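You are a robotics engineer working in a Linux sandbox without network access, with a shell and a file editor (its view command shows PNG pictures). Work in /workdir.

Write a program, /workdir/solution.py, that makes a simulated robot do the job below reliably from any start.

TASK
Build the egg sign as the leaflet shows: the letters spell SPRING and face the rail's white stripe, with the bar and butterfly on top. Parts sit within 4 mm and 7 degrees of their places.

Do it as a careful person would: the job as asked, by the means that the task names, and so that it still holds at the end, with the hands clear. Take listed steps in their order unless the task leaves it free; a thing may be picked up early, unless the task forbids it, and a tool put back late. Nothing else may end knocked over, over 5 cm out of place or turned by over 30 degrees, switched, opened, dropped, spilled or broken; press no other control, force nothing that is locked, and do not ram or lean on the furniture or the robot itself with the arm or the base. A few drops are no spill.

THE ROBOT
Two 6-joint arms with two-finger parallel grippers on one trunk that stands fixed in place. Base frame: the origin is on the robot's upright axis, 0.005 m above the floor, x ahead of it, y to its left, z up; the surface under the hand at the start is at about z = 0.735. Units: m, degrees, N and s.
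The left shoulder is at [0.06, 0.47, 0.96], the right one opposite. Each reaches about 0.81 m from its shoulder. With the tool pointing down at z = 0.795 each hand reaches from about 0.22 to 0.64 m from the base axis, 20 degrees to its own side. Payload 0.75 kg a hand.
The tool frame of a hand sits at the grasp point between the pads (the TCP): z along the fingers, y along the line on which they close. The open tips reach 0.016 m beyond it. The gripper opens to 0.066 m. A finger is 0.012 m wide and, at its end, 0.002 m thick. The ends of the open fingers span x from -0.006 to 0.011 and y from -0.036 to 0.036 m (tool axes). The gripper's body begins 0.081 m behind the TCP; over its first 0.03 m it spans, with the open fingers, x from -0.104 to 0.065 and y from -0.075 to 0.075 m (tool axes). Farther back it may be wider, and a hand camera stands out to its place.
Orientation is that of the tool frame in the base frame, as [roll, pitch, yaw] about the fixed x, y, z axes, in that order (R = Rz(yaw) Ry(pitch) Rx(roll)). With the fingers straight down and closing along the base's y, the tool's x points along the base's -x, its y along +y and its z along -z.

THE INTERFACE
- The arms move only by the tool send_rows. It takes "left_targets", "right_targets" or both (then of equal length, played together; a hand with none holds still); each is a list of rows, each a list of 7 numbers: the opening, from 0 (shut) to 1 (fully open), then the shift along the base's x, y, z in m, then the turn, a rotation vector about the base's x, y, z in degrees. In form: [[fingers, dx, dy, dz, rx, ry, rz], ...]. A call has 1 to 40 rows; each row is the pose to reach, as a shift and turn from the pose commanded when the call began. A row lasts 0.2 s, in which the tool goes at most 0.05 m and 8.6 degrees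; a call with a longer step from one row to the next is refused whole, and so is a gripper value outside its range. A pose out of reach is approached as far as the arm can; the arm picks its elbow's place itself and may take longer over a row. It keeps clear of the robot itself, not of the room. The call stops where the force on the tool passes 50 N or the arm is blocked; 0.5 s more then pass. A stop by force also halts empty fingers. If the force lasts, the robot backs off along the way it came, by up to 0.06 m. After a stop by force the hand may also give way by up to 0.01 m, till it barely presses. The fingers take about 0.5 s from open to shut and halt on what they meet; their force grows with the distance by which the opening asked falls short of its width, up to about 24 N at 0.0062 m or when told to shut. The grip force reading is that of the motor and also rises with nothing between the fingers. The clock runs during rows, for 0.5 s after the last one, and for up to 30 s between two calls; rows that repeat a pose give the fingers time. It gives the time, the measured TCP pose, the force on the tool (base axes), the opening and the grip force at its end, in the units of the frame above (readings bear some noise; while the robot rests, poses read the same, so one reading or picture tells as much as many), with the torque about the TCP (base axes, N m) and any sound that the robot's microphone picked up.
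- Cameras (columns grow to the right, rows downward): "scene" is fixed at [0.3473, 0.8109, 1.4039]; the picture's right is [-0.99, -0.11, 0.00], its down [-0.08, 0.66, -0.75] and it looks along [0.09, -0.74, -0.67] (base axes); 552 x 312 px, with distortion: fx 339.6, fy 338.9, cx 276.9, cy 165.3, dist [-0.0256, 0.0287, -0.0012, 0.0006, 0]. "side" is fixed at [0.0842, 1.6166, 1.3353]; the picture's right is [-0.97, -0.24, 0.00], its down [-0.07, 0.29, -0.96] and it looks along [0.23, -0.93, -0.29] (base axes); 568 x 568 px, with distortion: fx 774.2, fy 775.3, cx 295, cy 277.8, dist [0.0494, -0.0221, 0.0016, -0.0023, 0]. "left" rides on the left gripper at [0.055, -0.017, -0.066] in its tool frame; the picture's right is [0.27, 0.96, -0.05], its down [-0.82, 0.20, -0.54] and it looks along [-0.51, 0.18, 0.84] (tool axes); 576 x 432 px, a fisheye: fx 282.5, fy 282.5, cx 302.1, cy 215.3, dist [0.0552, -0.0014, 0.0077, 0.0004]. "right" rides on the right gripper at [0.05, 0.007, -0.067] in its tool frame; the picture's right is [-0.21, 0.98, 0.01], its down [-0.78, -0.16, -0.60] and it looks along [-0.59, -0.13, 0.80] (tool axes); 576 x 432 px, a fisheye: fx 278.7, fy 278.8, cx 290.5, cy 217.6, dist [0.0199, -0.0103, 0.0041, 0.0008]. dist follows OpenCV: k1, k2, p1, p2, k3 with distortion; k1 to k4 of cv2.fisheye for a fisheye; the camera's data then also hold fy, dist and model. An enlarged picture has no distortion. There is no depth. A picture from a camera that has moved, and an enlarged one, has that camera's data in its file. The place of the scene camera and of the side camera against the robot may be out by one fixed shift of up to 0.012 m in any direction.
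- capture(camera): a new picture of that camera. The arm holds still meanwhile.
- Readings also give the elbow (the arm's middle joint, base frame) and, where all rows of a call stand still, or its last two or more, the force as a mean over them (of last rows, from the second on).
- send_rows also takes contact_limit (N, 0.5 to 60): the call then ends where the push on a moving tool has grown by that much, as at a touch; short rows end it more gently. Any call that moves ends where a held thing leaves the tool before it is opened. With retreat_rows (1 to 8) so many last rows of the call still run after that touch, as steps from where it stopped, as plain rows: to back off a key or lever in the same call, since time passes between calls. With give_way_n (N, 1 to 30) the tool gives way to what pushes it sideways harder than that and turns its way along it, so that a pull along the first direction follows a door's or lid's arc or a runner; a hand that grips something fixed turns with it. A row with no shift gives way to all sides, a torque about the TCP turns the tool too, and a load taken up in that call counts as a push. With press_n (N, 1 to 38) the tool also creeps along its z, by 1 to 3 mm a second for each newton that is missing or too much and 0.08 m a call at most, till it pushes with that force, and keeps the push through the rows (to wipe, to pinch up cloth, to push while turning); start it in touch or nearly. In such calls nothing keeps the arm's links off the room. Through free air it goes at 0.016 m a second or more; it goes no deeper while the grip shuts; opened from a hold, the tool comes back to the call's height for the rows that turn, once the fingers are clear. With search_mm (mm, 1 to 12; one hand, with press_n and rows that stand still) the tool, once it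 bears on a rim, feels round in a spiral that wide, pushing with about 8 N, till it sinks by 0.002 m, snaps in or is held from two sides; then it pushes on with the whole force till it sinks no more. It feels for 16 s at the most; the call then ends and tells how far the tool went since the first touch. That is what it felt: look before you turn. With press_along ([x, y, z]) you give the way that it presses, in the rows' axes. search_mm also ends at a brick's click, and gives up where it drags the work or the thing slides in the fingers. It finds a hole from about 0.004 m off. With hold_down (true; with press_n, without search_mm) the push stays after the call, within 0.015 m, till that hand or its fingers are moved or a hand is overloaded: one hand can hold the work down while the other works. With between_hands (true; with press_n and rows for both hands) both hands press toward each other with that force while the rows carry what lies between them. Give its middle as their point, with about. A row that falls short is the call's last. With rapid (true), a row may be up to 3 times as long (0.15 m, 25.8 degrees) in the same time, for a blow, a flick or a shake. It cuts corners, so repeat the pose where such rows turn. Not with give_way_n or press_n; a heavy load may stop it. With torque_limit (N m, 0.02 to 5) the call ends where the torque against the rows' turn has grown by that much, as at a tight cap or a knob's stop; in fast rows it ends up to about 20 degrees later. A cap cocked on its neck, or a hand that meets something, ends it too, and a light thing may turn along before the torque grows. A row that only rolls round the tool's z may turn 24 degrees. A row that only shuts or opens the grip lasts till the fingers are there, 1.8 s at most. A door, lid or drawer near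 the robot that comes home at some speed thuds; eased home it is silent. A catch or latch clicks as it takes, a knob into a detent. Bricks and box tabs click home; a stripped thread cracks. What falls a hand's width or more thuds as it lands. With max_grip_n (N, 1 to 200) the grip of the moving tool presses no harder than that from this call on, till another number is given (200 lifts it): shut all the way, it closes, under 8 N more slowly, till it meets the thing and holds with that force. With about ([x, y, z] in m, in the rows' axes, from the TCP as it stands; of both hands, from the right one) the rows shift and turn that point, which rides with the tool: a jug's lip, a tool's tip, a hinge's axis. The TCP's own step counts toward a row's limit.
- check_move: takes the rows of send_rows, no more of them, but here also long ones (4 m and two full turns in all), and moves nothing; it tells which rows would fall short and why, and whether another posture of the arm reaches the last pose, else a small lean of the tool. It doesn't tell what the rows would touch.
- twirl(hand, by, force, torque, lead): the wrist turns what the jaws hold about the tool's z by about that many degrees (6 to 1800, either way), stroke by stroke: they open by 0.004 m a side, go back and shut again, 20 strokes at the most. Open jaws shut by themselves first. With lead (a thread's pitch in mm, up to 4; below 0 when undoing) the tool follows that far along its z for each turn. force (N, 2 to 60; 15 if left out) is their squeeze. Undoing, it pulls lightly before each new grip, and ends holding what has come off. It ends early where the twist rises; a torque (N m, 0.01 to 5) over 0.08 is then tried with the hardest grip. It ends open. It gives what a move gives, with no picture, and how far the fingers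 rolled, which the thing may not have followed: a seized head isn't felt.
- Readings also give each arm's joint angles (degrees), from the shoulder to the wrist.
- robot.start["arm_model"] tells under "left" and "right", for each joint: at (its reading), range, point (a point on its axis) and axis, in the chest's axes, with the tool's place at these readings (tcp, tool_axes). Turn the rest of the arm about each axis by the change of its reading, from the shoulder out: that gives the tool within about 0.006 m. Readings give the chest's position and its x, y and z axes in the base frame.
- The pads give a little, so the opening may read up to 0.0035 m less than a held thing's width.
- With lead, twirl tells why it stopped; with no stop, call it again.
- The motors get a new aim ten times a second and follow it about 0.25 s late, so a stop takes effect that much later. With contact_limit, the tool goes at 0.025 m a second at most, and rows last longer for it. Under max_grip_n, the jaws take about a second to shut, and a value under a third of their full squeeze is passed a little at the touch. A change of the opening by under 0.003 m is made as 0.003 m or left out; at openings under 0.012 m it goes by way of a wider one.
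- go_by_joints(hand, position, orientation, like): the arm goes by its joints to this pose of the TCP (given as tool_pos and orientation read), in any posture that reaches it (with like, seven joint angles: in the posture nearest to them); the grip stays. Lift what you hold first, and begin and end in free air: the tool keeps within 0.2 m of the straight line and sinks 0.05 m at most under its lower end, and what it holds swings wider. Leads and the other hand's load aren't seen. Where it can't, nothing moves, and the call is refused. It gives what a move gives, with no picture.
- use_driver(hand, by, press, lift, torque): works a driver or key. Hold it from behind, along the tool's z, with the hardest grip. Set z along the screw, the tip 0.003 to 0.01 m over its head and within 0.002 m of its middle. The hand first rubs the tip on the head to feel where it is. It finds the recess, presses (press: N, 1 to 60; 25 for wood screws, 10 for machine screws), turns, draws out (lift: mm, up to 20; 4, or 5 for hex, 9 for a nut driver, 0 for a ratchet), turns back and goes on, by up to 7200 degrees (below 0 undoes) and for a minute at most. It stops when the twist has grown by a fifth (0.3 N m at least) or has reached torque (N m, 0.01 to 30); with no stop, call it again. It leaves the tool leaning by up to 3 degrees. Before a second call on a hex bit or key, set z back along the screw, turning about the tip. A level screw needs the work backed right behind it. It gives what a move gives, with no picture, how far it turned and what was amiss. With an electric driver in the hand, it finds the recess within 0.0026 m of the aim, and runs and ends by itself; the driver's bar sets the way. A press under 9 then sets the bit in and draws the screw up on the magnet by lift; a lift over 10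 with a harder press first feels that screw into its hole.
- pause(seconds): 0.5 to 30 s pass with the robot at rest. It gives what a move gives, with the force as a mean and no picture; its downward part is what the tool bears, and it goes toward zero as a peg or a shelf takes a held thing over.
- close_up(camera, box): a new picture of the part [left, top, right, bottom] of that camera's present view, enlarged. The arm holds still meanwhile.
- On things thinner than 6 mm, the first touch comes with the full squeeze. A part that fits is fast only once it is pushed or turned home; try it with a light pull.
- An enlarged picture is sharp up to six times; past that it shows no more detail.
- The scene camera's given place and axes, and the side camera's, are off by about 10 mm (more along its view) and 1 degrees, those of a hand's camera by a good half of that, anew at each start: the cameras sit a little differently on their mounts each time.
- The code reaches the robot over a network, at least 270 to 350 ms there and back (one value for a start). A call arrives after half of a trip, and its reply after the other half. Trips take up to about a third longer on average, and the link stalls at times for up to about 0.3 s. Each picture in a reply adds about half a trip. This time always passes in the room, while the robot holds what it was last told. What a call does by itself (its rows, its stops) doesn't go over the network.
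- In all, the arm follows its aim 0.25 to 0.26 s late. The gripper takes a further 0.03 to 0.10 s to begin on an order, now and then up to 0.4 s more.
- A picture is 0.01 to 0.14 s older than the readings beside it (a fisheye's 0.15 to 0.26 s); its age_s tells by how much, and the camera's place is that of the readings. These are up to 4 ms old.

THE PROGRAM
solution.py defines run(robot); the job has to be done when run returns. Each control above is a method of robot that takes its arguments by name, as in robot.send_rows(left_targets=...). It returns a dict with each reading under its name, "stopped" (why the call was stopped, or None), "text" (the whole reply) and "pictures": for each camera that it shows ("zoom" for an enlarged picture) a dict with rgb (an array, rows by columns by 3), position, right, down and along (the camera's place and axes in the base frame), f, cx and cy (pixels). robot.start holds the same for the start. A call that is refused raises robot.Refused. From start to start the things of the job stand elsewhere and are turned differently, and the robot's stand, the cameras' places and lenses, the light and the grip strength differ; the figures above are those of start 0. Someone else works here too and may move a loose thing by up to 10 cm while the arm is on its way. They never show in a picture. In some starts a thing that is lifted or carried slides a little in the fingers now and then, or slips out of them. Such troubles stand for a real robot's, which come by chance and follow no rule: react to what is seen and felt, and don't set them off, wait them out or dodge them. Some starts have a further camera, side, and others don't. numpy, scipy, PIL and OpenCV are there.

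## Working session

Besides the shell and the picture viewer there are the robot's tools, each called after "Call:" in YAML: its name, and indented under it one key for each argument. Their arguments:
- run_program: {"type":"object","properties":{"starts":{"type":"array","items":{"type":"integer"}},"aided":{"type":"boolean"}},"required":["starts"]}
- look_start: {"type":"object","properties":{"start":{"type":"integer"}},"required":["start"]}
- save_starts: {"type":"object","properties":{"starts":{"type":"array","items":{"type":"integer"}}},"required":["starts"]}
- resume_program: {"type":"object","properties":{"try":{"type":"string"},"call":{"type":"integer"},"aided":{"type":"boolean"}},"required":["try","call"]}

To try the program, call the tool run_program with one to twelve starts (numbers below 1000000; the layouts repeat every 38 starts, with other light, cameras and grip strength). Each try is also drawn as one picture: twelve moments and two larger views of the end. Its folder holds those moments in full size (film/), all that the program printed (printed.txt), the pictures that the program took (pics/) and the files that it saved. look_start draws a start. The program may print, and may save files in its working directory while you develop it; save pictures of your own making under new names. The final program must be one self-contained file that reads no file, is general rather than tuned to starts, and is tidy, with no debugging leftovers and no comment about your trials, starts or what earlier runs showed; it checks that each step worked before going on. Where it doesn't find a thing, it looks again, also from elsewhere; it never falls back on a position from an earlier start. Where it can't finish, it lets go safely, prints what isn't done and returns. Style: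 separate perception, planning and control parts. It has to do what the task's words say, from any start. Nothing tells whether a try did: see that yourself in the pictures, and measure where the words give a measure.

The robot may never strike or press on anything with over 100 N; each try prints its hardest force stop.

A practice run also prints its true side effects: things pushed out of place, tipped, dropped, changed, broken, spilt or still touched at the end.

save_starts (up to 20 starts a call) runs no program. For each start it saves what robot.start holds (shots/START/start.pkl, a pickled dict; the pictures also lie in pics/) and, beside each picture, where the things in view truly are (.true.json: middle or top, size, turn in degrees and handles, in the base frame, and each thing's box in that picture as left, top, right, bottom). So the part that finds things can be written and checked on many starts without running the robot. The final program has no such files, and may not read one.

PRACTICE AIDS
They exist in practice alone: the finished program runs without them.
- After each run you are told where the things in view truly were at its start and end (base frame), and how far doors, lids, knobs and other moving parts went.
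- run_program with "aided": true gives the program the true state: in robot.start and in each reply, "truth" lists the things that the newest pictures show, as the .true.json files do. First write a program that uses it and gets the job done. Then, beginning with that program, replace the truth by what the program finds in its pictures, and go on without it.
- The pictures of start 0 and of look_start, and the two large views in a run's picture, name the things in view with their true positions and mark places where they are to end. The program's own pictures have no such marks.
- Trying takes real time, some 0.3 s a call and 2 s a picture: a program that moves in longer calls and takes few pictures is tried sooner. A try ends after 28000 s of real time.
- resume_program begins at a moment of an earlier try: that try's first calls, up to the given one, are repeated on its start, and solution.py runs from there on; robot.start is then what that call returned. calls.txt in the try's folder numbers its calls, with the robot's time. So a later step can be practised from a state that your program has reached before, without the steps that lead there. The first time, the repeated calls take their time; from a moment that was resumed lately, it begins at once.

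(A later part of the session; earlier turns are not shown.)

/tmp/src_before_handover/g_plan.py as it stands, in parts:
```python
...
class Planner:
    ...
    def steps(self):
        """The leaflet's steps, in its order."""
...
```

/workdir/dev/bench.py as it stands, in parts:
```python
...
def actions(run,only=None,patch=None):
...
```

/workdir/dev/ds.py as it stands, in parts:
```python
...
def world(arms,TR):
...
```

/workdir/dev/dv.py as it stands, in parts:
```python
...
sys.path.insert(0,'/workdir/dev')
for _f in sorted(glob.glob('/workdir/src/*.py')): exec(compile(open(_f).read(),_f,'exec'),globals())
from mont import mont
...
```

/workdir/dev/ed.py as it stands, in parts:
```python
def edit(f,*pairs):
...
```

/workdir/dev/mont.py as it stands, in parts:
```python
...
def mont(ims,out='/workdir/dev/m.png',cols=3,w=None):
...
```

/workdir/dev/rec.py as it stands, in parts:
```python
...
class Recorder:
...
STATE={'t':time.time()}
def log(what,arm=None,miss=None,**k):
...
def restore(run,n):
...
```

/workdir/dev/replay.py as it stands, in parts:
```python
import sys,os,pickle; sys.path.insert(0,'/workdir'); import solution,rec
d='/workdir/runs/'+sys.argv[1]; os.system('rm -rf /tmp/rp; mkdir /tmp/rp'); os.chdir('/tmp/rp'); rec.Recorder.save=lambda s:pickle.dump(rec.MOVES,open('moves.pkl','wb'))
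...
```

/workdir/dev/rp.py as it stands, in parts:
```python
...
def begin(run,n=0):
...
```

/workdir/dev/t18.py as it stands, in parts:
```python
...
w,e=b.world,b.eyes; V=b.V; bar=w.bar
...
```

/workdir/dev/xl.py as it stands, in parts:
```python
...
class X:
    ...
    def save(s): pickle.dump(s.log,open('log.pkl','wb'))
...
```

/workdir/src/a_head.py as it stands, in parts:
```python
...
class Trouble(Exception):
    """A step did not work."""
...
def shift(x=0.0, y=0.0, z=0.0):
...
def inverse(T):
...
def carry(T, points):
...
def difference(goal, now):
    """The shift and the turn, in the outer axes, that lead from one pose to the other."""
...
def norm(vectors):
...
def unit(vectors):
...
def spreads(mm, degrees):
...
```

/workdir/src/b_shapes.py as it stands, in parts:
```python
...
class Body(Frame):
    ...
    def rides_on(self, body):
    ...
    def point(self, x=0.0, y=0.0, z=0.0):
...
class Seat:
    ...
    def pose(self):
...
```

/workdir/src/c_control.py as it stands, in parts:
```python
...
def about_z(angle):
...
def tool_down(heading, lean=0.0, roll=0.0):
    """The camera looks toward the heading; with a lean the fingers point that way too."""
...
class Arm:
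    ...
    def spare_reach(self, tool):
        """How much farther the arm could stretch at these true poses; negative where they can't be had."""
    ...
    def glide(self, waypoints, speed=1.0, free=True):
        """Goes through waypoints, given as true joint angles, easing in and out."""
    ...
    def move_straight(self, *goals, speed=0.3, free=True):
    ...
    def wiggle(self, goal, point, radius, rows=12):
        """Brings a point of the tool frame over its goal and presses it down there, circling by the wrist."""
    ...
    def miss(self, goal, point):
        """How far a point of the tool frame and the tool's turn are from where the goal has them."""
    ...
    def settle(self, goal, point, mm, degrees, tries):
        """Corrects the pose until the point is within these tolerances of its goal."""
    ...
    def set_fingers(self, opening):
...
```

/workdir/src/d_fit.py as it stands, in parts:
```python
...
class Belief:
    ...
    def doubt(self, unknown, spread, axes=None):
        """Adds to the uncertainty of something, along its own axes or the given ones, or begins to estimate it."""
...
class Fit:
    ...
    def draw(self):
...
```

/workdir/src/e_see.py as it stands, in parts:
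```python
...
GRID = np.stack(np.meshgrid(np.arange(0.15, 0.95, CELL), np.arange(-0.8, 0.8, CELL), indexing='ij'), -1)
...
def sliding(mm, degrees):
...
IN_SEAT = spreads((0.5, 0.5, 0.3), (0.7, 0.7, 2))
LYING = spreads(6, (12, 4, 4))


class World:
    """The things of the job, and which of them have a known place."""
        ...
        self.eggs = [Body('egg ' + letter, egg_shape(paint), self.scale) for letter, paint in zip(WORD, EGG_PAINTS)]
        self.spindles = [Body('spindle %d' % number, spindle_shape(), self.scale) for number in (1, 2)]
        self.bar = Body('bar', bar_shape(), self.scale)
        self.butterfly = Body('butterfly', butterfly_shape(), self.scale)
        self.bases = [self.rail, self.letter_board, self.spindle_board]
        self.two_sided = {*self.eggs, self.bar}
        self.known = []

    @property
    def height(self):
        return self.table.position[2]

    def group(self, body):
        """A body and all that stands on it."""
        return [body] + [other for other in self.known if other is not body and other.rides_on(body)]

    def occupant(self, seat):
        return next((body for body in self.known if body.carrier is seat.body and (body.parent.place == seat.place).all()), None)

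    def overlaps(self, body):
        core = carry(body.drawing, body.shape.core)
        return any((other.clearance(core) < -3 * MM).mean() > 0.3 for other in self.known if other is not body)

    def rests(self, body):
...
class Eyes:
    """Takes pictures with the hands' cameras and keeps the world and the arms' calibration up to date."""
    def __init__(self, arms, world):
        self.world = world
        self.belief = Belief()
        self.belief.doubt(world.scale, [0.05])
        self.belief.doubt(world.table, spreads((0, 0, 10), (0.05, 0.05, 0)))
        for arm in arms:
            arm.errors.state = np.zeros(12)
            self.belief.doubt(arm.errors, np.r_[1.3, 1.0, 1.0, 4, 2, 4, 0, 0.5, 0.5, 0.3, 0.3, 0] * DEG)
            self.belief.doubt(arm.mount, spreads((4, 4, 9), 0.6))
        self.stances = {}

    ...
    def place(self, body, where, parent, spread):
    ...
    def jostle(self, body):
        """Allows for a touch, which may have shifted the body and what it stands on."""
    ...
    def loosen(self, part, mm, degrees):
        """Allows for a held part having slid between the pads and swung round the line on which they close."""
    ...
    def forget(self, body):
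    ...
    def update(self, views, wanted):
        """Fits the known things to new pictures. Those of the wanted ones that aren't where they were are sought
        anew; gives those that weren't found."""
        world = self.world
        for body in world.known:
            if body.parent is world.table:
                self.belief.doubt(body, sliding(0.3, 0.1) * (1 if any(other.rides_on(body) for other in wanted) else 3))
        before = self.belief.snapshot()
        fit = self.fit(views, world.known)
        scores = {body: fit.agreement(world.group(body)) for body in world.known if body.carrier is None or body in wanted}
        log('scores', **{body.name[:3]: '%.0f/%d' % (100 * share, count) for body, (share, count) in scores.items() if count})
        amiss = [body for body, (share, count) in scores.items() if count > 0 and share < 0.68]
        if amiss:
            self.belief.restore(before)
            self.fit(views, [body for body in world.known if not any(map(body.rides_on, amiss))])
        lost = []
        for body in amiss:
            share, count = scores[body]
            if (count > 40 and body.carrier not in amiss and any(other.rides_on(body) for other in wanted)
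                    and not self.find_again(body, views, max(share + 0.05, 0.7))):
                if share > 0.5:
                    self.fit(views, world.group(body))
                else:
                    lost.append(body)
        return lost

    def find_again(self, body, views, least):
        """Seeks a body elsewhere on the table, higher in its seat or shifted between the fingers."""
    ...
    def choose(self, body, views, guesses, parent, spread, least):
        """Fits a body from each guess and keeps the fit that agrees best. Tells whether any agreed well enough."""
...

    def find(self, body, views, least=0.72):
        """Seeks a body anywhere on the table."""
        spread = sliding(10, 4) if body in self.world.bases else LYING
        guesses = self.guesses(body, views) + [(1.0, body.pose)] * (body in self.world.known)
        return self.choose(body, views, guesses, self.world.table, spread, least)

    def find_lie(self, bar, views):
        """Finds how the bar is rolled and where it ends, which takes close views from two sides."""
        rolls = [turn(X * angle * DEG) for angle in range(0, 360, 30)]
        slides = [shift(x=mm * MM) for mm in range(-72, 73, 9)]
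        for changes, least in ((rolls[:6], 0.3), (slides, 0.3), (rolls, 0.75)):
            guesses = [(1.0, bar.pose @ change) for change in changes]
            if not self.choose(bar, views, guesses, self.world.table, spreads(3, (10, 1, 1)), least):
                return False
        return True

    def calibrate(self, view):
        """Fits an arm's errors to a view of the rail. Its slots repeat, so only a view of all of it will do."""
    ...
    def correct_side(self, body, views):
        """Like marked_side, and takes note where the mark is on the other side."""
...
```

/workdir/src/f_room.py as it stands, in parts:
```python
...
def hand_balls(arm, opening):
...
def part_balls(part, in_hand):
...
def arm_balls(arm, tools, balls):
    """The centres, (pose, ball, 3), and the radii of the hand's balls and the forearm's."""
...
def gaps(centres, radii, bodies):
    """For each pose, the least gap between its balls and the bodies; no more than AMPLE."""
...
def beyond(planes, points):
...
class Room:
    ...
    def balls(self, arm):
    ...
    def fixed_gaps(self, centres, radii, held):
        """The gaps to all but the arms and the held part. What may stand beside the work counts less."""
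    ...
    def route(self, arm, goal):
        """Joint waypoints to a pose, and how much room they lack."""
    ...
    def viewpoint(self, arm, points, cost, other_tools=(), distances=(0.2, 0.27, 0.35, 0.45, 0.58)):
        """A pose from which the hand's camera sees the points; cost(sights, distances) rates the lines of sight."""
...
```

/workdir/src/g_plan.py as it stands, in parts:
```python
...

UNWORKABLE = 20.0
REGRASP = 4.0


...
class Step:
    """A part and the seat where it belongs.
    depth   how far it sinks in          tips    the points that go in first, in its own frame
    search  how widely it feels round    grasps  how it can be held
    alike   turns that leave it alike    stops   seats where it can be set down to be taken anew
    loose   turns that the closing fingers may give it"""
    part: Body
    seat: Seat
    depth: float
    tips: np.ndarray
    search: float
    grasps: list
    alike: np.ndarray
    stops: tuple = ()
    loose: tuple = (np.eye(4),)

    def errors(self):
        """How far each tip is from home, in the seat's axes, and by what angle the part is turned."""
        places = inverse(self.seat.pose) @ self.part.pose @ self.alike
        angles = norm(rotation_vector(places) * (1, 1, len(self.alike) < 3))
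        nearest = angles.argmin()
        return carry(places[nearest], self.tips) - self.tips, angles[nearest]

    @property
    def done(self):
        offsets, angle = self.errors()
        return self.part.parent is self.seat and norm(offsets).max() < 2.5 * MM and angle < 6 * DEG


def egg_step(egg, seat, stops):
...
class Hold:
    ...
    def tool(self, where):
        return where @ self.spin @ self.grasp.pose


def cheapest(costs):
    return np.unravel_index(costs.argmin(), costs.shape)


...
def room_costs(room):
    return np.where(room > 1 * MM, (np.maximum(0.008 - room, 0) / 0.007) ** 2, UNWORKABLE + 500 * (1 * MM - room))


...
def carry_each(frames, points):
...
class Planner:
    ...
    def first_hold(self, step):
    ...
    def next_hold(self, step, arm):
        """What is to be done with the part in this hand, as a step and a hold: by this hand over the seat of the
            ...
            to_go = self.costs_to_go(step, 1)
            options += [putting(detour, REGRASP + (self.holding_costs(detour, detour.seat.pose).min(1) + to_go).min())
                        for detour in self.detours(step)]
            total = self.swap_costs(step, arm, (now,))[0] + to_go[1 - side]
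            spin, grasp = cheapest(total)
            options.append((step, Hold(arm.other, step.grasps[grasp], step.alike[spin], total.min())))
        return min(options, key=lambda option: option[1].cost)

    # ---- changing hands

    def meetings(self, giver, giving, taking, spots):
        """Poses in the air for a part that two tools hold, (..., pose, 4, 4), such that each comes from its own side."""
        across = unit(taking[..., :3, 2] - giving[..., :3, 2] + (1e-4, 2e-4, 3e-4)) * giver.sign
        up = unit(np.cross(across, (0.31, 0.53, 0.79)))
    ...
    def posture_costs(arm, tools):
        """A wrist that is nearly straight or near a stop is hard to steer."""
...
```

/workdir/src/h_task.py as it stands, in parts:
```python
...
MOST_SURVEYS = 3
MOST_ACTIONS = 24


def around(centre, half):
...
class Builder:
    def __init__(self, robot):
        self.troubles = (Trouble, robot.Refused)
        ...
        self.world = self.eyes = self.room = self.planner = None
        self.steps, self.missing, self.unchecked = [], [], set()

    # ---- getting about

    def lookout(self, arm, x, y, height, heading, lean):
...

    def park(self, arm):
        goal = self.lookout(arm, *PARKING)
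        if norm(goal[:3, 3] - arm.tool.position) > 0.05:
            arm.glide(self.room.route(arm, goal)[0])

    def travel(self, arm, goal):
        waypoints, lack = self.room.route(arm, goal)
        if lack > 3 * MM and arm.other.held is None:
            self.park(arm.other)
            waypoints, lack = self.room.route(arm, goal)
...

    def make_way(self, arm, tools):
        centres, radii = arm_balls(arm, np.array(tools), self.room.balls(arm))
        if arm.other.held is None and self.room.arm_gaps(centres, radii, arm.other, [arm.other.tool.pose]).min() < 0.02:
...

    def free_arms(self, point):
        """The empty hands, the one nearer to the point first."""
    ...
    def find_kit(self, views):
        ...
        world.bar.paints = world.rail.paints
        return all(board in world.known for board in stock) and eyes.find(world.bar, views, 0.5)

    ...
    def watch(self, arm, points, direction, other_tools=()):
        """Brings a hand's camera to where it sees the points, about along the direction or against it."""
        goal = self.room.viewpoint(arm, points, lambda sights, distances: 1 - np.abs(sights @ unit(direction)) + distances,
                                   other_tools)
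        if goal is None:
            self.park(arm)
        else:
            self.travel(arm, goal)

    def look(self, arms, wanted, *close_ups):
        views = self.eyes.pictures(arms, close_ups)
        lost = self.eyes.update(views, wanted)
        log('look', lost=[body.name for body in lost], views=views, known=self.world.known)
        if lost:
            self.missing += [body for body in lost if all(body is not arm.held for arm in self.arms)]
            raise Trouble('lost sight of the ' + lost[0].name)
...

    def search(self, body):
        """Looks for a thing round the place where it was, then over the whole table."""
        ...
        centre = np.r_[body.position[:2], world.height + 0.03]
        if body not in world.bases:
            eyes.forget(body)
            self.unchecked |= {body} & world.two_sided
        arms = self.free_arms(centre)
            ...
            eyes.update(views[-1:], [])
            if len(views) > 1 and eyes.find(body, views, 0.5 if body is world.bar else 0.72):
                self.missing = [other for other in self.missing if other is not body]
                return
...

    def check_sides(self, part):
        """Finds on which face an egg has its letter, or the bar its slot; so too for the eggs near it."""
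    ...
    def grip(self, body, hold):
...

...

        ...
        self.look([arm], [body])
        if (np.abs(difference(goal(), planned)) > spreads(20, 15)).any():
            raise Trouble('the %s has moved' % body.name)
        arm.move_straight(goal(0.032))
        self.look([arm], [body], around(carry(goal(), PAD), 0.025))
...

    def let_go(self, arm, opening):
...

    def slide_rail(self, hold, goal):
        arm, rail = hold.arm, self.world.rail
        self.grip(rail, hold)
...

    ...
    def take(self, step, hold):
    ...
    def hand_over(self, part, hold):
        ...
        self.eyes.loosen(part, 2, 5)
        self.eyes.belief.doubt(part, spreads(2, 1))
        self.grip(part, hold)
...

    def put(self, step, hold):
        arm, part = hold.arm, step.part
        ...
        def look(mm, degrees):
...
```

```bash
cd /workdir && cat > dev/bv.py <<'E'
# draws the first fit of given looks: run:call[:view indices]
from bench import *
import bench
IM=[]
for a in sys.argv[1:]:
    run,n,*idx=a.split(':'); n=int(n); seen=[]
    def fit(self,views,bodies,_f=getattr(dv.Eyes,'_fit',dv.Eyes.fit)):
        f=_f(self,views,bodies)
        if STATE['r'].n==n and not seen: seen.append(1); IM.extend(draw(views[int(i)],self.world.known) for i in (idx or range(len(views))))
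        return f
    dv.Eyes._fit=getattr(dv.Eyes,'_fit',dv.Eyes.fit); dv.Eyes.fit=fit
    os.chdir('/tmp'); actions(run,n,repaint)
mont(IM,cols=4,w=470)
E
export OMP_NUM_THREADS=1 HUE=0.2; python dev/bv.py 022_start30:358 022_start30:87:1:3 022_start37:482:0:1:3 022_start30:375:1
```

```text
(no output)
```

View /workdir/dev/m.png

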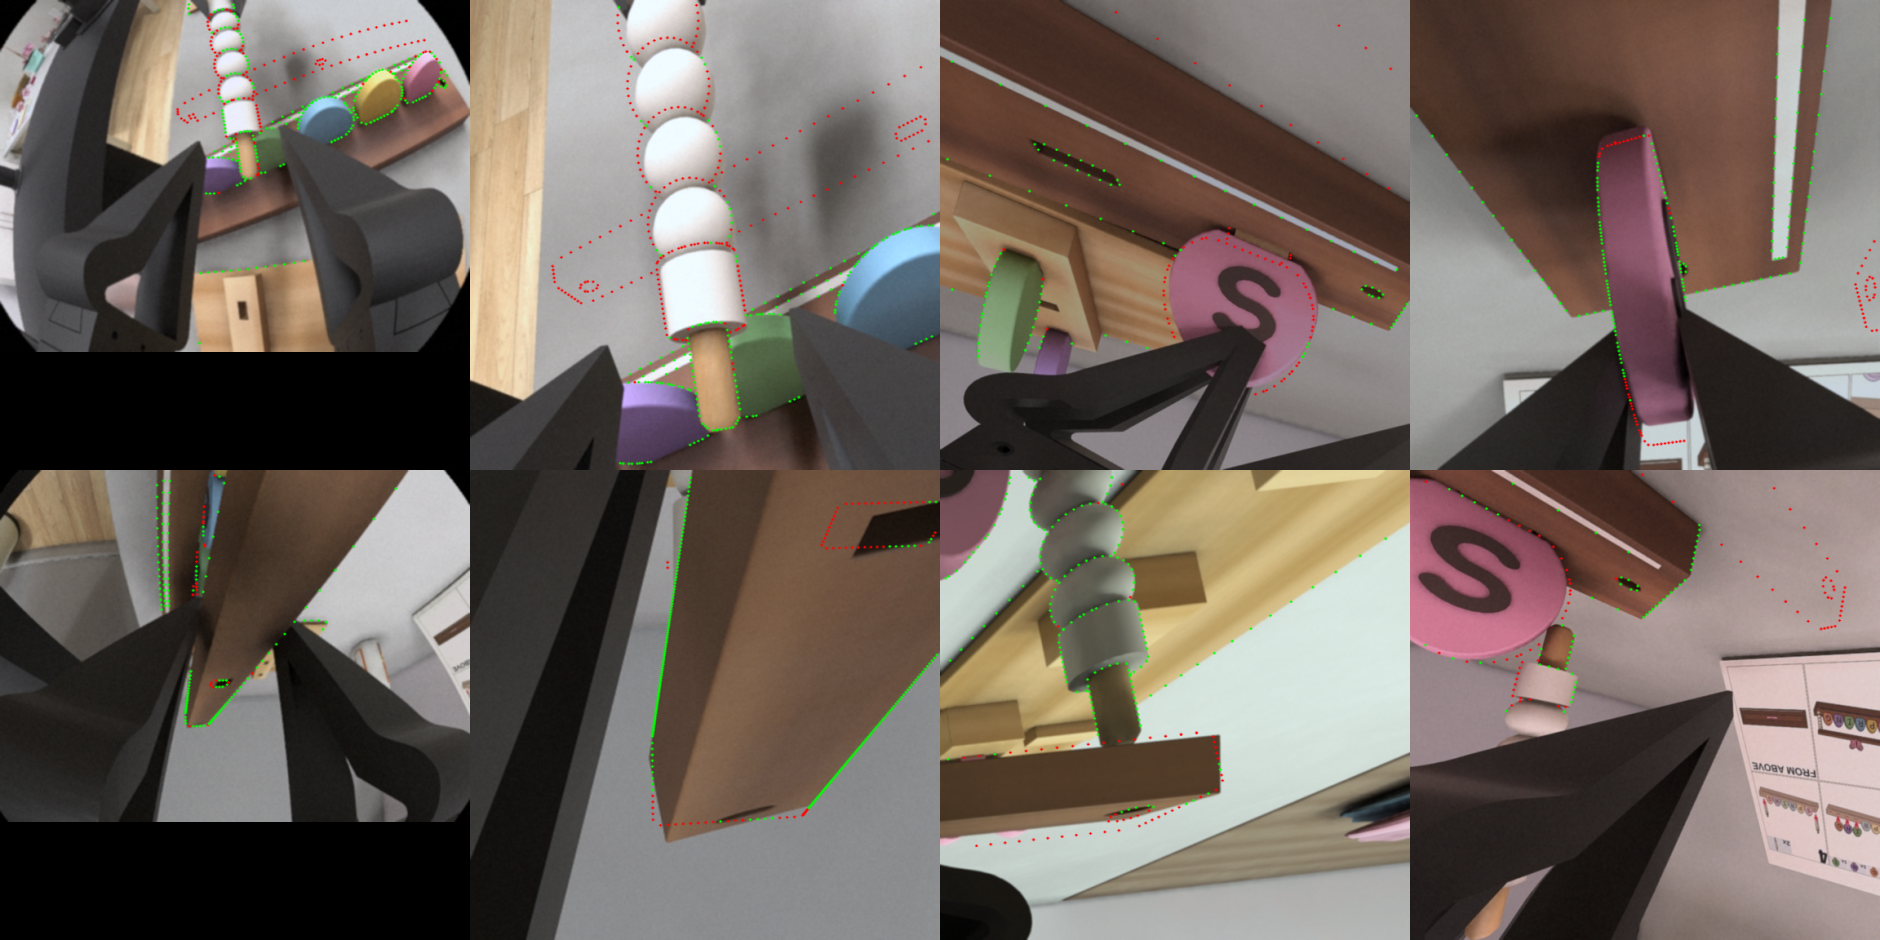

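```bash
cd /workdir && cat > /tmp/e.py <<'E'
import sys; sys.path.insert(0,'/workdir/dev')
from ed import edit
edit('h_task.py',
("""MOST_ACTIONS = 24
""","""MOST_ACTIONS = 30
PATIENCE = 4
"""),
("""        self.steps, self.missing, self.unchecked = [], [], set()
""","""        self.steps, self.missing, self.unchecked = [], [], set()
        self.setbacks = 0
"""),
("""        if norm(goal[:3, 3] - arm.tool.position) > 0.05:
            arm.glide(self.room.route(arm, goal)[0])

    def travel(self, arm, goal):
        waypoints, lack = self.room.route(arm, goal)
        if lack > 3 * MM and arm.other.held is None:
""","""        if norm(goal[:3, 3] - arm.tool.position) > 0.05:
            self.travel(arm, goal, right_of_way=False)

    def travel(self, arm, goal, right_of_way=True):
        waypoints, lack = self.room.route(arm, goal)
        if lack > 3 * MM and right_of_way and arm.other.held is None:
"""),
("""    def make_way(self, arm, tools):
""","""    def back_off(self, arm):
        \"\"\"Draws a hand straight out from among the things: upward where it holds a part, else along its fingers.\"\"\"
        start = arm.tool.pose
        tools = np.array([start @ shift(z=-far) if arm.held is None else shift(z=far) @ start
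                          for far in np.arange(7) * 0.01])
        room = np.minimum(self.room.fixed_gaps(*arm_balls(arm, tools, self.room.balls(arm)), arm.held), 0.012)
        best = np.where(arm.spare_reach(tools) > 0, room, -1).argmax()
        if best:
            arm.move_straight(tools[best], speed=0.15, free=False)

    def make_way(self, arm, tools):
"""),
(("""        \"\"\"Brings a hand's camera to where it sees the points""","        if goal is None:"),
"""        \"\"\"Brings a hand's camera to where it sees the points, about along the direction or against it.
        After each setback it favours another side.\"\"\"
        favour = about_z(2.4 * self.setbacks)[:, 0] * 0.4 * (self.setbacks > 0)

        def cost(sights, distances):
            return 1 - np.abs(sights @ unit(direction)) + sights @ favour + distances

        goal = self.room.viewpoint(arm, points, cost, other_tools)
"""),
("""    def look(self, arms, wanted, *close_ups):
""","""    def look(self, arms, wanted, *close_ups, strict=True):
"""),
("        if lost:\n            self.missing +=","        if lost and strict:\n            self.missing +="),
("""> spreads(20, 15)).any():
""","""> spreads(20, 15)).any():
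            self.unchecked |= {body} & self.world.two_sided
"""),
("self.eyes.belief.doubt(part, spreads(2, 1))","self.eyes.belief.doubt(part, spreads(2.5, 3))"),
(("    def put(self, step, hold):",None),'''    def lay_down(self, arm):
        """Leaves the held part on a bare spot of the table."""
        part = arm.held
        log('== lay down ' + part.name)
        goal = self.planner.bare_spot(arm)
        self.make_way(arm, [goal, shift(z=0.1) @ goal])
        self.travel(arm, shift(z=0.05) @ goal)
        arm.move_straight(goal, speed=0.15, free=False)
        self.note_lost(part)
        self.let_go(arm, FULL_OPENING)

    def sight(self, step, slip, strict=True):
        """Both cameras look at a part and its seat. It may have slipped in the fingers by these millimetres and degrees."""
        part = step.part
        if part.carrier is None:
            self.eyes.loosen(part, *slip)
        whole = [part.corners] if len(step.tips) == 1 else []
        close_ups = [np.vstack(whole + [around(mouth, 0.015)]) for mouth in step.mouths]
        views = self.look(self.arms, [part, step.seat.body], *close_ups, strict=strict)
        log('  tips', at=(step.errors()[0] / MM).round(1).tolist(), angle=step.errors()[1] / DEG)
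        return views

    def bring(self, step, hold):
        """Carries a part over its seat, with the other hand's camera looking on."""
        arm, part = hold.arm, step.part
        planned = hold.over(step, 0)
        self.make_way(arm, [planned, hold.over(step, 0.12)])
        self.travel(arm, hold.over(step, step.depth + 0.012) @ shift(z=-0.03))
        spots = np.vstack([mouth + box((-6, 6), (-6, 6), (1, 20)) * MM for mouth in step.mouths])
        self.watch(arm.other, spots, planned[:3, 1], [planned, hold.over(step, 0.1)])
        views = self.sight(step, (2, 5))
        if part in self.world.two_sided and self.eyes.correct_side(part, views) < 0:
            raise Trouble('the %s is held the wrong way round' % part.name)
        if (np.abs(difference(hold.over(step, 0), planned)) > spreads(20, 12)).any():
            raise Trouble('the %s or its seat has moved' % part.name)

    def enter(self, step, hold):
        """Feels the tips of the held part into their seat."""
        arm = hold.arm
        for _ in range(6):
            arm.move_straight(hold.over(step, step.depth + 5 * MM))
            self.sight(step, (0.5, 1.5))
            arm.settle(hold.over(step, step.depth + 3 * MM), step.held_tip, (1.5, 1.5, 2.5), 1.2, 2)
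            arm.wiggle(hold.over(step, step.depth - 6 * MM), step.held_tip, step.search)
            self.eyes.jostle(step.seat.body)
            log('enter', arm=arm, miss=arm.miss(hold.over(step, step.depth), step.held_tip))
            if step.entered:
                self.sight(step, (1, 3))
                if step.entered:
                    return
            rise = step.depth + 5 * MM - step.errors()[0][:, 2].min()
            arm.move_straight(shift(z=rise) @ arm.tool.pose, speed=0.2, free=False)
        raise Trouble('the %s did not find its way in' % step.part.name)

    def put(self, step, hold):
        arm = hold.arm
        log('== put ' + step.part.name, cost=hold.cost, home=step in self.steps)
        self.bring(step, hold)
        self.enter(step, hold)
        for _ in range(3):
            arm.wiggle(hold.over(step, -3 * MM), step.held_tip, 0.6 * MM, 10)
            self.eyes.jostle(step.seat.body)
            log('home', arm=arm, miss=arm.miss(hold.over(step, 0), step.held_tip))
            self.sight(step, (1, 2), strict=False)
            if step.errors()[0][:, 2].max() < 1.5 * MM:
                break
        self.eyes.place(step.part, step.seat.pose @ hold.spin, step.seat, IN_SEAT + spreads((0, 0, 1), 0))
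        self.let_go(arm, hold.grasp.opening)
        self.eyes.jostle(step.seat.body)
        self.sight(step, (0, 0))

    # ---- the job

    @property
    def holder(self):
        return next((arm for arm in self.arms if arm.held is not None), None)

    @property
    def steps_left(self):
        return [step for step in self.steps if not step.done]

    def advance(self, steps):
        """Does the next thing that the first of these steps needs."""
        holder = self.holder
        step = steps[0] if holder is None else self.step_of(holder.held)
        if self.missing:
            return self.search(self.missing[0])
        if holder is None and step.part in self.unchecked:
            return self.check_sides(step.part)
        slide = self.planner.slide(steps) if holder is None else None
        if slide:
            log('== slide', side=slide[0].arm.side, miss=difference(slide[1], self.world.rail.pose))
            return self.slide_rail(*slide)
        leg, hold = (step, self.planner.first_hold(step)) if holder is None else self.planner.next_hold(step, holder)
        drag = hold.cost >= UNWORKABLE and step.part.parent is self.world.table and self.planner.drag(step)
        if drag:
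            return self.drag(step.part, *drag)
        if hold.cost > HOPELESS:
            raise Trouble('no hand can get at the %s or its seat' % step.part.name)
        if holder is None:
            return self.take(step, hold)
        return self.put(leg, hold) if hold.arm is holder else self.hand_over(step.part, hold)

    def inspect(self):
        """Looks over the whole sign."""
        rail = self.world.rail
        parts = [step.part for step in self.steps]
        arm = self.free_arms(rail.position)[0]
        self.park(arm.other)
        self.watch(arm, np.array([part.corners.mean(0) for part in parts]), rail.pose[:3, 1])
        self.look([arm], parts, *(around(rail.point(x, 0, 85), 0.07) for x in (-115, 0, 115)))

    def regroup(self):
        """After a setback: notes a part that has left the fingers and gets the hands clear. Where setbacks pile up,
        it lays the part down to take it anew, and calibrates again."""
        for arm in sorted(self.arms, key=lambda arm: arm.held is not None):
            if arm.held is not None:
                arm.set_fingers(0)
                if arm.opening < 3 * MM:
                    self.note_lost(arm.held)
                    arm.held = None
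            self.back_off(arm)
            if arm.held is None and arm.fingers < 1:
                arm.set_fingers(FULL_OPENING)
        if self.steps and self.setbacks % PATIENCE == 0:
            if self.holder:
                self.lay_down(self.holder)
            for arm in self.arms if self.world.rail not in self.missing else []:
                self.eyes.belief.doubt(arm.errors, JOINT_DOUBT / 4)
                self.park(arm.other)
                self.calibrate(arm)

    def attempt(self, action, *arguments):
        """Tells whether the action went without trouble."""
        try:
            action(*arguments)
        except self.troubles as trouble:
            log('TROUBLE ' + str(trouble))
            self.setbacks += 1
            self.last_trouble = str(trouble)
            return False
        return True

    def build(self):
        """Works until the sign has passed its inspection, and tells whether it has."""
        actions = collections.Counter()
        while True:
            left = self.steps_left
            log('state', builder=self) if self.steps else None
            task = left[0] if left else self.inspect if self.steps else self.survey
            self.setbacks *= task in actions
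            actions[task] += 1
            if actions[task] > (MOST_ACTIONS if left else MOST_SURVEYS):
                return False
            if not (self.attempt(self.advance, left) if left else self.attempt(task)):
                self.attempt(self.regroup) or self.attempt(self.regroup)
            elif task == self.inspect and not self.steps_left:
                return True

    def withdraw(self):
        """Lets go of what is still held and takes both hands away from the work."""
        if self.holder:
            self.attempt(self.lay_down, self.holder)
        for arm in self.arms * 2:
            self.attempt(self.back_off, arm)
            self.attempt(self.park, arm)


def run(robot):
    builder = Builder(robot)
    try:
        built = builder.build()
    finally:
        builder.withdraw()
    if built:
        print('The egg sign is built.')
    else:
        undone = [step.part.name for step in builder.steps_left] if builder.steps else ['the whole sign']
        print('Not done: %s (%s).' % (', '.join(undone) or 'the last check', builder.last_trouble))
'''),
("        self.setbacks = 0\n","        self.setbacks, self.last_trouble = 0, 'it does not stay in its seat'\n"),
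("""    def slide_rail(self, hold, goal):
""","""    def note_lost(self, part):
        part.put(part.pose)
        self.eyes.forget(part)
        self.missing.append(part)

    def slide_rail(self, hold, goal):
"""),
("""    # ---- getting about
""","""    def step_of(self, part):
        return next(step for step in self.steps if step.part is part)

    # ---- getting about
"""),
("""        if body not in world.bases:
            eyes.forget(body)
""","""        seats = []
        if body not in world.bases:
            self.note_lost(body)
            seats = [seat for seat in self.step_of(body).seats if world.occupant(seat) is None]
"""),
("""            if len(views) > 1 and eyes.find(body, views, 0.5 if body is world.bar else 0.72):
""","""            if len(views) > 1 and (eyes.find_seated(body, views, seats) or eyes.find(body, views)):
"""),
("eyes.find(world.bar, views, 0.5)","eyes.find(world.bar, views)"),
)
edit('e_see.py',
("""LYING = spreads(6, (12, 4, 4))
""","""LYING = spreads(6, (12, 4, 4))
TUMBLED = spreads(5, (12, 20, 12))
JOINT_DOUBT = np.r_[1.3, 1.0, 1.0, 4, 2, 4, 0, 0.5, 0.5, 0.3, 0.3, 0] * DEG
"""),
("self.belief.doubt(arm.errors, np.r_[1.3, 1.0, 1.0, 4, 2, 4, 0, 0.5, 0.5, 0.3, 0.3, 0] * DEG)","self.belief.doubt(arm.errors, JOINT_DOUBT)"),
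(("    def find(self, body, views, least=0.72):","    def find_lie"),'''    def find(self, body, views, least=None):
        """Seeks a body anywhere on the table. The bar need only be found roughly."""
        world = self.world
        spread = sliding(10, 4) if body in world.bases else LYING if body is world.bar else TUMBLED
        guesses = self.guesses(body, views) + [(1.0, body.pose)] * (body in world.known)
        return self.choose(body, views, guesses, world.table, spread, least or (0.5 if body is world.bar else 0.75))

    def find_seated(self, part, views, seats, least=0.78):
        """Seeks a part in these seats, home or stuck on the way."""
        return any(self.choose(part, views, [(1.0, seat.pose @ shift(z=height * MM)) for height in (0, 5, 10, 15)],
                               seat, spreads((1, 1, 3), 3), least) for seat in seats)

'''),
("""            if (count > 40 and body.carrier not in amiss and any(other.rides_on(body) for other in wanted)
                    and not self.find_again(body, views, max(share + 0.05, 0.7))):
                if share > 0.5:
""","""            if not any(other.rides_on(body) for other in wanted):
                if count > 150 and share < 0.3 and body in world.bases:
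                    self.find(body, views, 0.85)
            elif count > 40 and body.carrier not in amiss and not self.find_again(body, views, max(share + 0.05, 0.73)):
                if share > 0.52:
"""),
("if count > 0 and share < 0.68]","if count > 0 and share < 0.72]"),
)
edit('g_plan.py',
("""UNWORKABLE = 20.0
REGRASP = 4.0
""","""# Costs: of taking a part anew, of a hold that lacks a little room or reach, and of one that isn't worth a try.
REGRASP = 4.0
UNWORKABLE = 20.0
HOPELESS = 45.0
"""),
("UNWORKABLE + 500 * (1 * MM - room))","UNWORKABLE + 3000 * (1 * MM - room))"),
("""    loose: tuple = (np.eye(4),)

""","""    loose: tuple = (np.eye(4),)

    def __post_init__(self):
        self.seats = [self.seat, *self.stops] + [self.part.parent] * (self.part.carrier is not None and not self.stops)

    @property
    def mouths(self):
        return carry(self.seat.pose, self.tips + Z * self.depth)

    @property
    def held_tip(self):
        \"\"\"The middle of the tips, in the frame of the tool that holds the part.\"\"\"
        return carry(self.part.state, self.tips.mean(0))

"""),
("""    @property
    def done(self):
""","""    @property
    def entered(self):
        offsets = self.errors()[0]
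        return offsets[:, 2].max() < self.depth - 2.5 * MM and norm(offsets[:, :2]).max() < 4 * MM

    @property
    def done(self):
"""),
("""        return where @ self.spin @ self.grasp.pose
""","""        return where @ self.spin @ self.grasp.pose

    def over(self, step, height):
        \"\"\"The tool's pose that has the part, as it now sits in the fingers, so high over home.\"\"\"
        return step.seat.pose @ shift(z=height) @ self.spin @ inverse(step.part.state)
"""),
("""    # ---- changing hands
""","""    def bare_spot(self, arm):
        \"\"\"The tool's pose that has the held part just over the table, as flat and as far from other things as can be.\"\"\"
        part = arm.held
        turned = np.array([tool_down(heading * DEG, lean * DEG) for heading in range(0, 360, 30) for lean in (0, 20, 40)])
        corners = carry_each(turned @ part.state, part.shape.corners * part.mm)
        turned[:, :2, 3] = -corners[..., :2].mean(1)
        turned[:, 2, 3] = self.world.height + 4 * MM - np.minimum(corners[..., 2].min(1), -0.02)
        spots = GRID[::6, ::6][beyond(self.room.desk, GRID[::6, ::6]) < -0.03]
        tools = np.concatenate([shift(*spot) @ turned for spot in spots])
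        centres, radii = arm_balls(arm, tools, np.vstack([hand_balls(arm, FULL_OPENING), part_balls(part, part.state)]))
        room = gaps(centres, radii, [body for body in self.world.known if body is not part] + [self.room.trunk])
        height = carry_each(tools @ part.state, part.shape.core * part.mm)[..., 2].mean(1)
        return tools[(self.posture_costs(arm, tools) + room_costs(room / 5) + 30 * height).argmin()]

    # ---- changing hands
"""),
)
E
python /tmp/e.py
cat > dev/build.py <<'E'
# concatenates the source parts into one file, without the log statements
import ast,glob,re,sys
text=''.join(open(f).read() for f in sorted(glob.glob('/workdir/src/*.py')))
drop=set()
for n in ast.walk(ast.parse(text)):
    if isinstance(n,ast.Expr):
        v=n.value.body if isinstance(n.value,ast.IfExp) else n.value
        if isinstance(v,ast.Call) and getattr(v.func,'id','')=='log': drop|=set(range(n.lineno,n.end_lineno+1))
text=''.join(l for i,l in enumerate(text.splitlines(True),1) if i not in drop)
text=re.sub(r'\n+(# =====)',r'\n\n\n\1',text)
compile(text,'solution','exec'); assert not re.search(r'(?<![\w.])log\(\'',text)
open(sys.argv[1] if len(sys.argv)>1 else '/workdir/solution.py','w').write(text)
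print(len(text.splitlines()),'lines;',sum(len(l)>120 for l in text.splitlines()),'long')
E
python dev/build.py /tmp/sol.py
cat > dev/main2.py <<'E'
import sys; sys.path.insert(0,'/workdir/dev')
from rec import *
RESUME=None
def run(robot):
    r=Recorder(robot); STATE['r']=r; STATE['most']=8
    b=restore(*RESUME)[0] if RESUME else Builder(r)
    try: print(b.build()); b.withdraw()
    except KeyboardInterrupt: print('too many troubles')
    except Exception: traceback.print_exc(-2)
    r.save(); print(sum(s.done for s in b.steps),'done',STATE.get('troubles',0),'troubles',round(time.time()-STATE['t']),round(time.process_time()))
E
cat > /tmp/t.py <<'E'
import sys; sys.path.insert(0,'/workdir/dev')
from rp import *
b,r=begin('022_start33',259); b.setbacks=0
t=time.time(); g=b.planner.bare_spot(b.holder); print(g,time.time()-t)
try: b.build()
except AssertionError as e: print(e)
print(open('log.txt').read()[:600])
b,r=begin('022_start41',443); t=time.time(); g=b.planner.bare_spot(b.holder); print(g,time.time()-t)
E
export OMP_NUM_THREADS=1; python /tmp/t.py; python dev/t18.py 022_start30 | head -1
```

```text
2628 lines; 28 long
[[-0.383 -0.866  0.321  0.569]
 [-0.663  0.5    0.557  0.008]
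 [-0.643  0.    -0.766  0.784]
 [ 0.     0.     0.     1.   ]] 0.4342641830444336
(290, 'capture', 'send_rows')
#259 DONE rai 12,-34,1/-7 | let 3,-4,0/0 | spi 9,-4,0/-1 | bar 8,-6,1/0 tilt 2/0 0s
#259 == put egg I cost=6.901 home=False
#260   (true: slotted sign rail moved [  7. -29.   0.])
#265 scores rai=97/410 let=94/182 egg=48/345 bar=94/14
#265 chose body=egg I share=0.73 found=False
#265 look lost=['egg I']
#265 TROUBLE lost sight of the egg I
#266 == put egg I cost=6.893 home=False
#272 scores rai=96/440 let=96/181 egg=49/346 bar=80/16
#272 chose body=egg I share=0.73 found=False
#272 look lost=['egg I']
#272 TROUBLE lost sight of the egg I
#273 == put egg I cost=6.876 home=False
#279 scores rai=
[[-0.814  0.5    0.296  0.516]
 [ 0.47   0.866 -0.171  0.084]
 [-0.342  0.    -0.94   0.797]
 [ 0.     0.     0.     1.   ]] 0.5838475227355957
rai 1,1,2/0 | let 5,4,3/0 | spi 2,-1,2/1 | bar 2,-2,3/1 tilt 28/28 (np.float32(0.30086744), np.float32(-0.17040186), 0.1, 0.1, np.float32(0.85229015))
```

```bash
cd /workdir && cp dev/main2.py solution.py && rm -rf runs/019* runs/020* runs/021*
```

```text
(no output)
```

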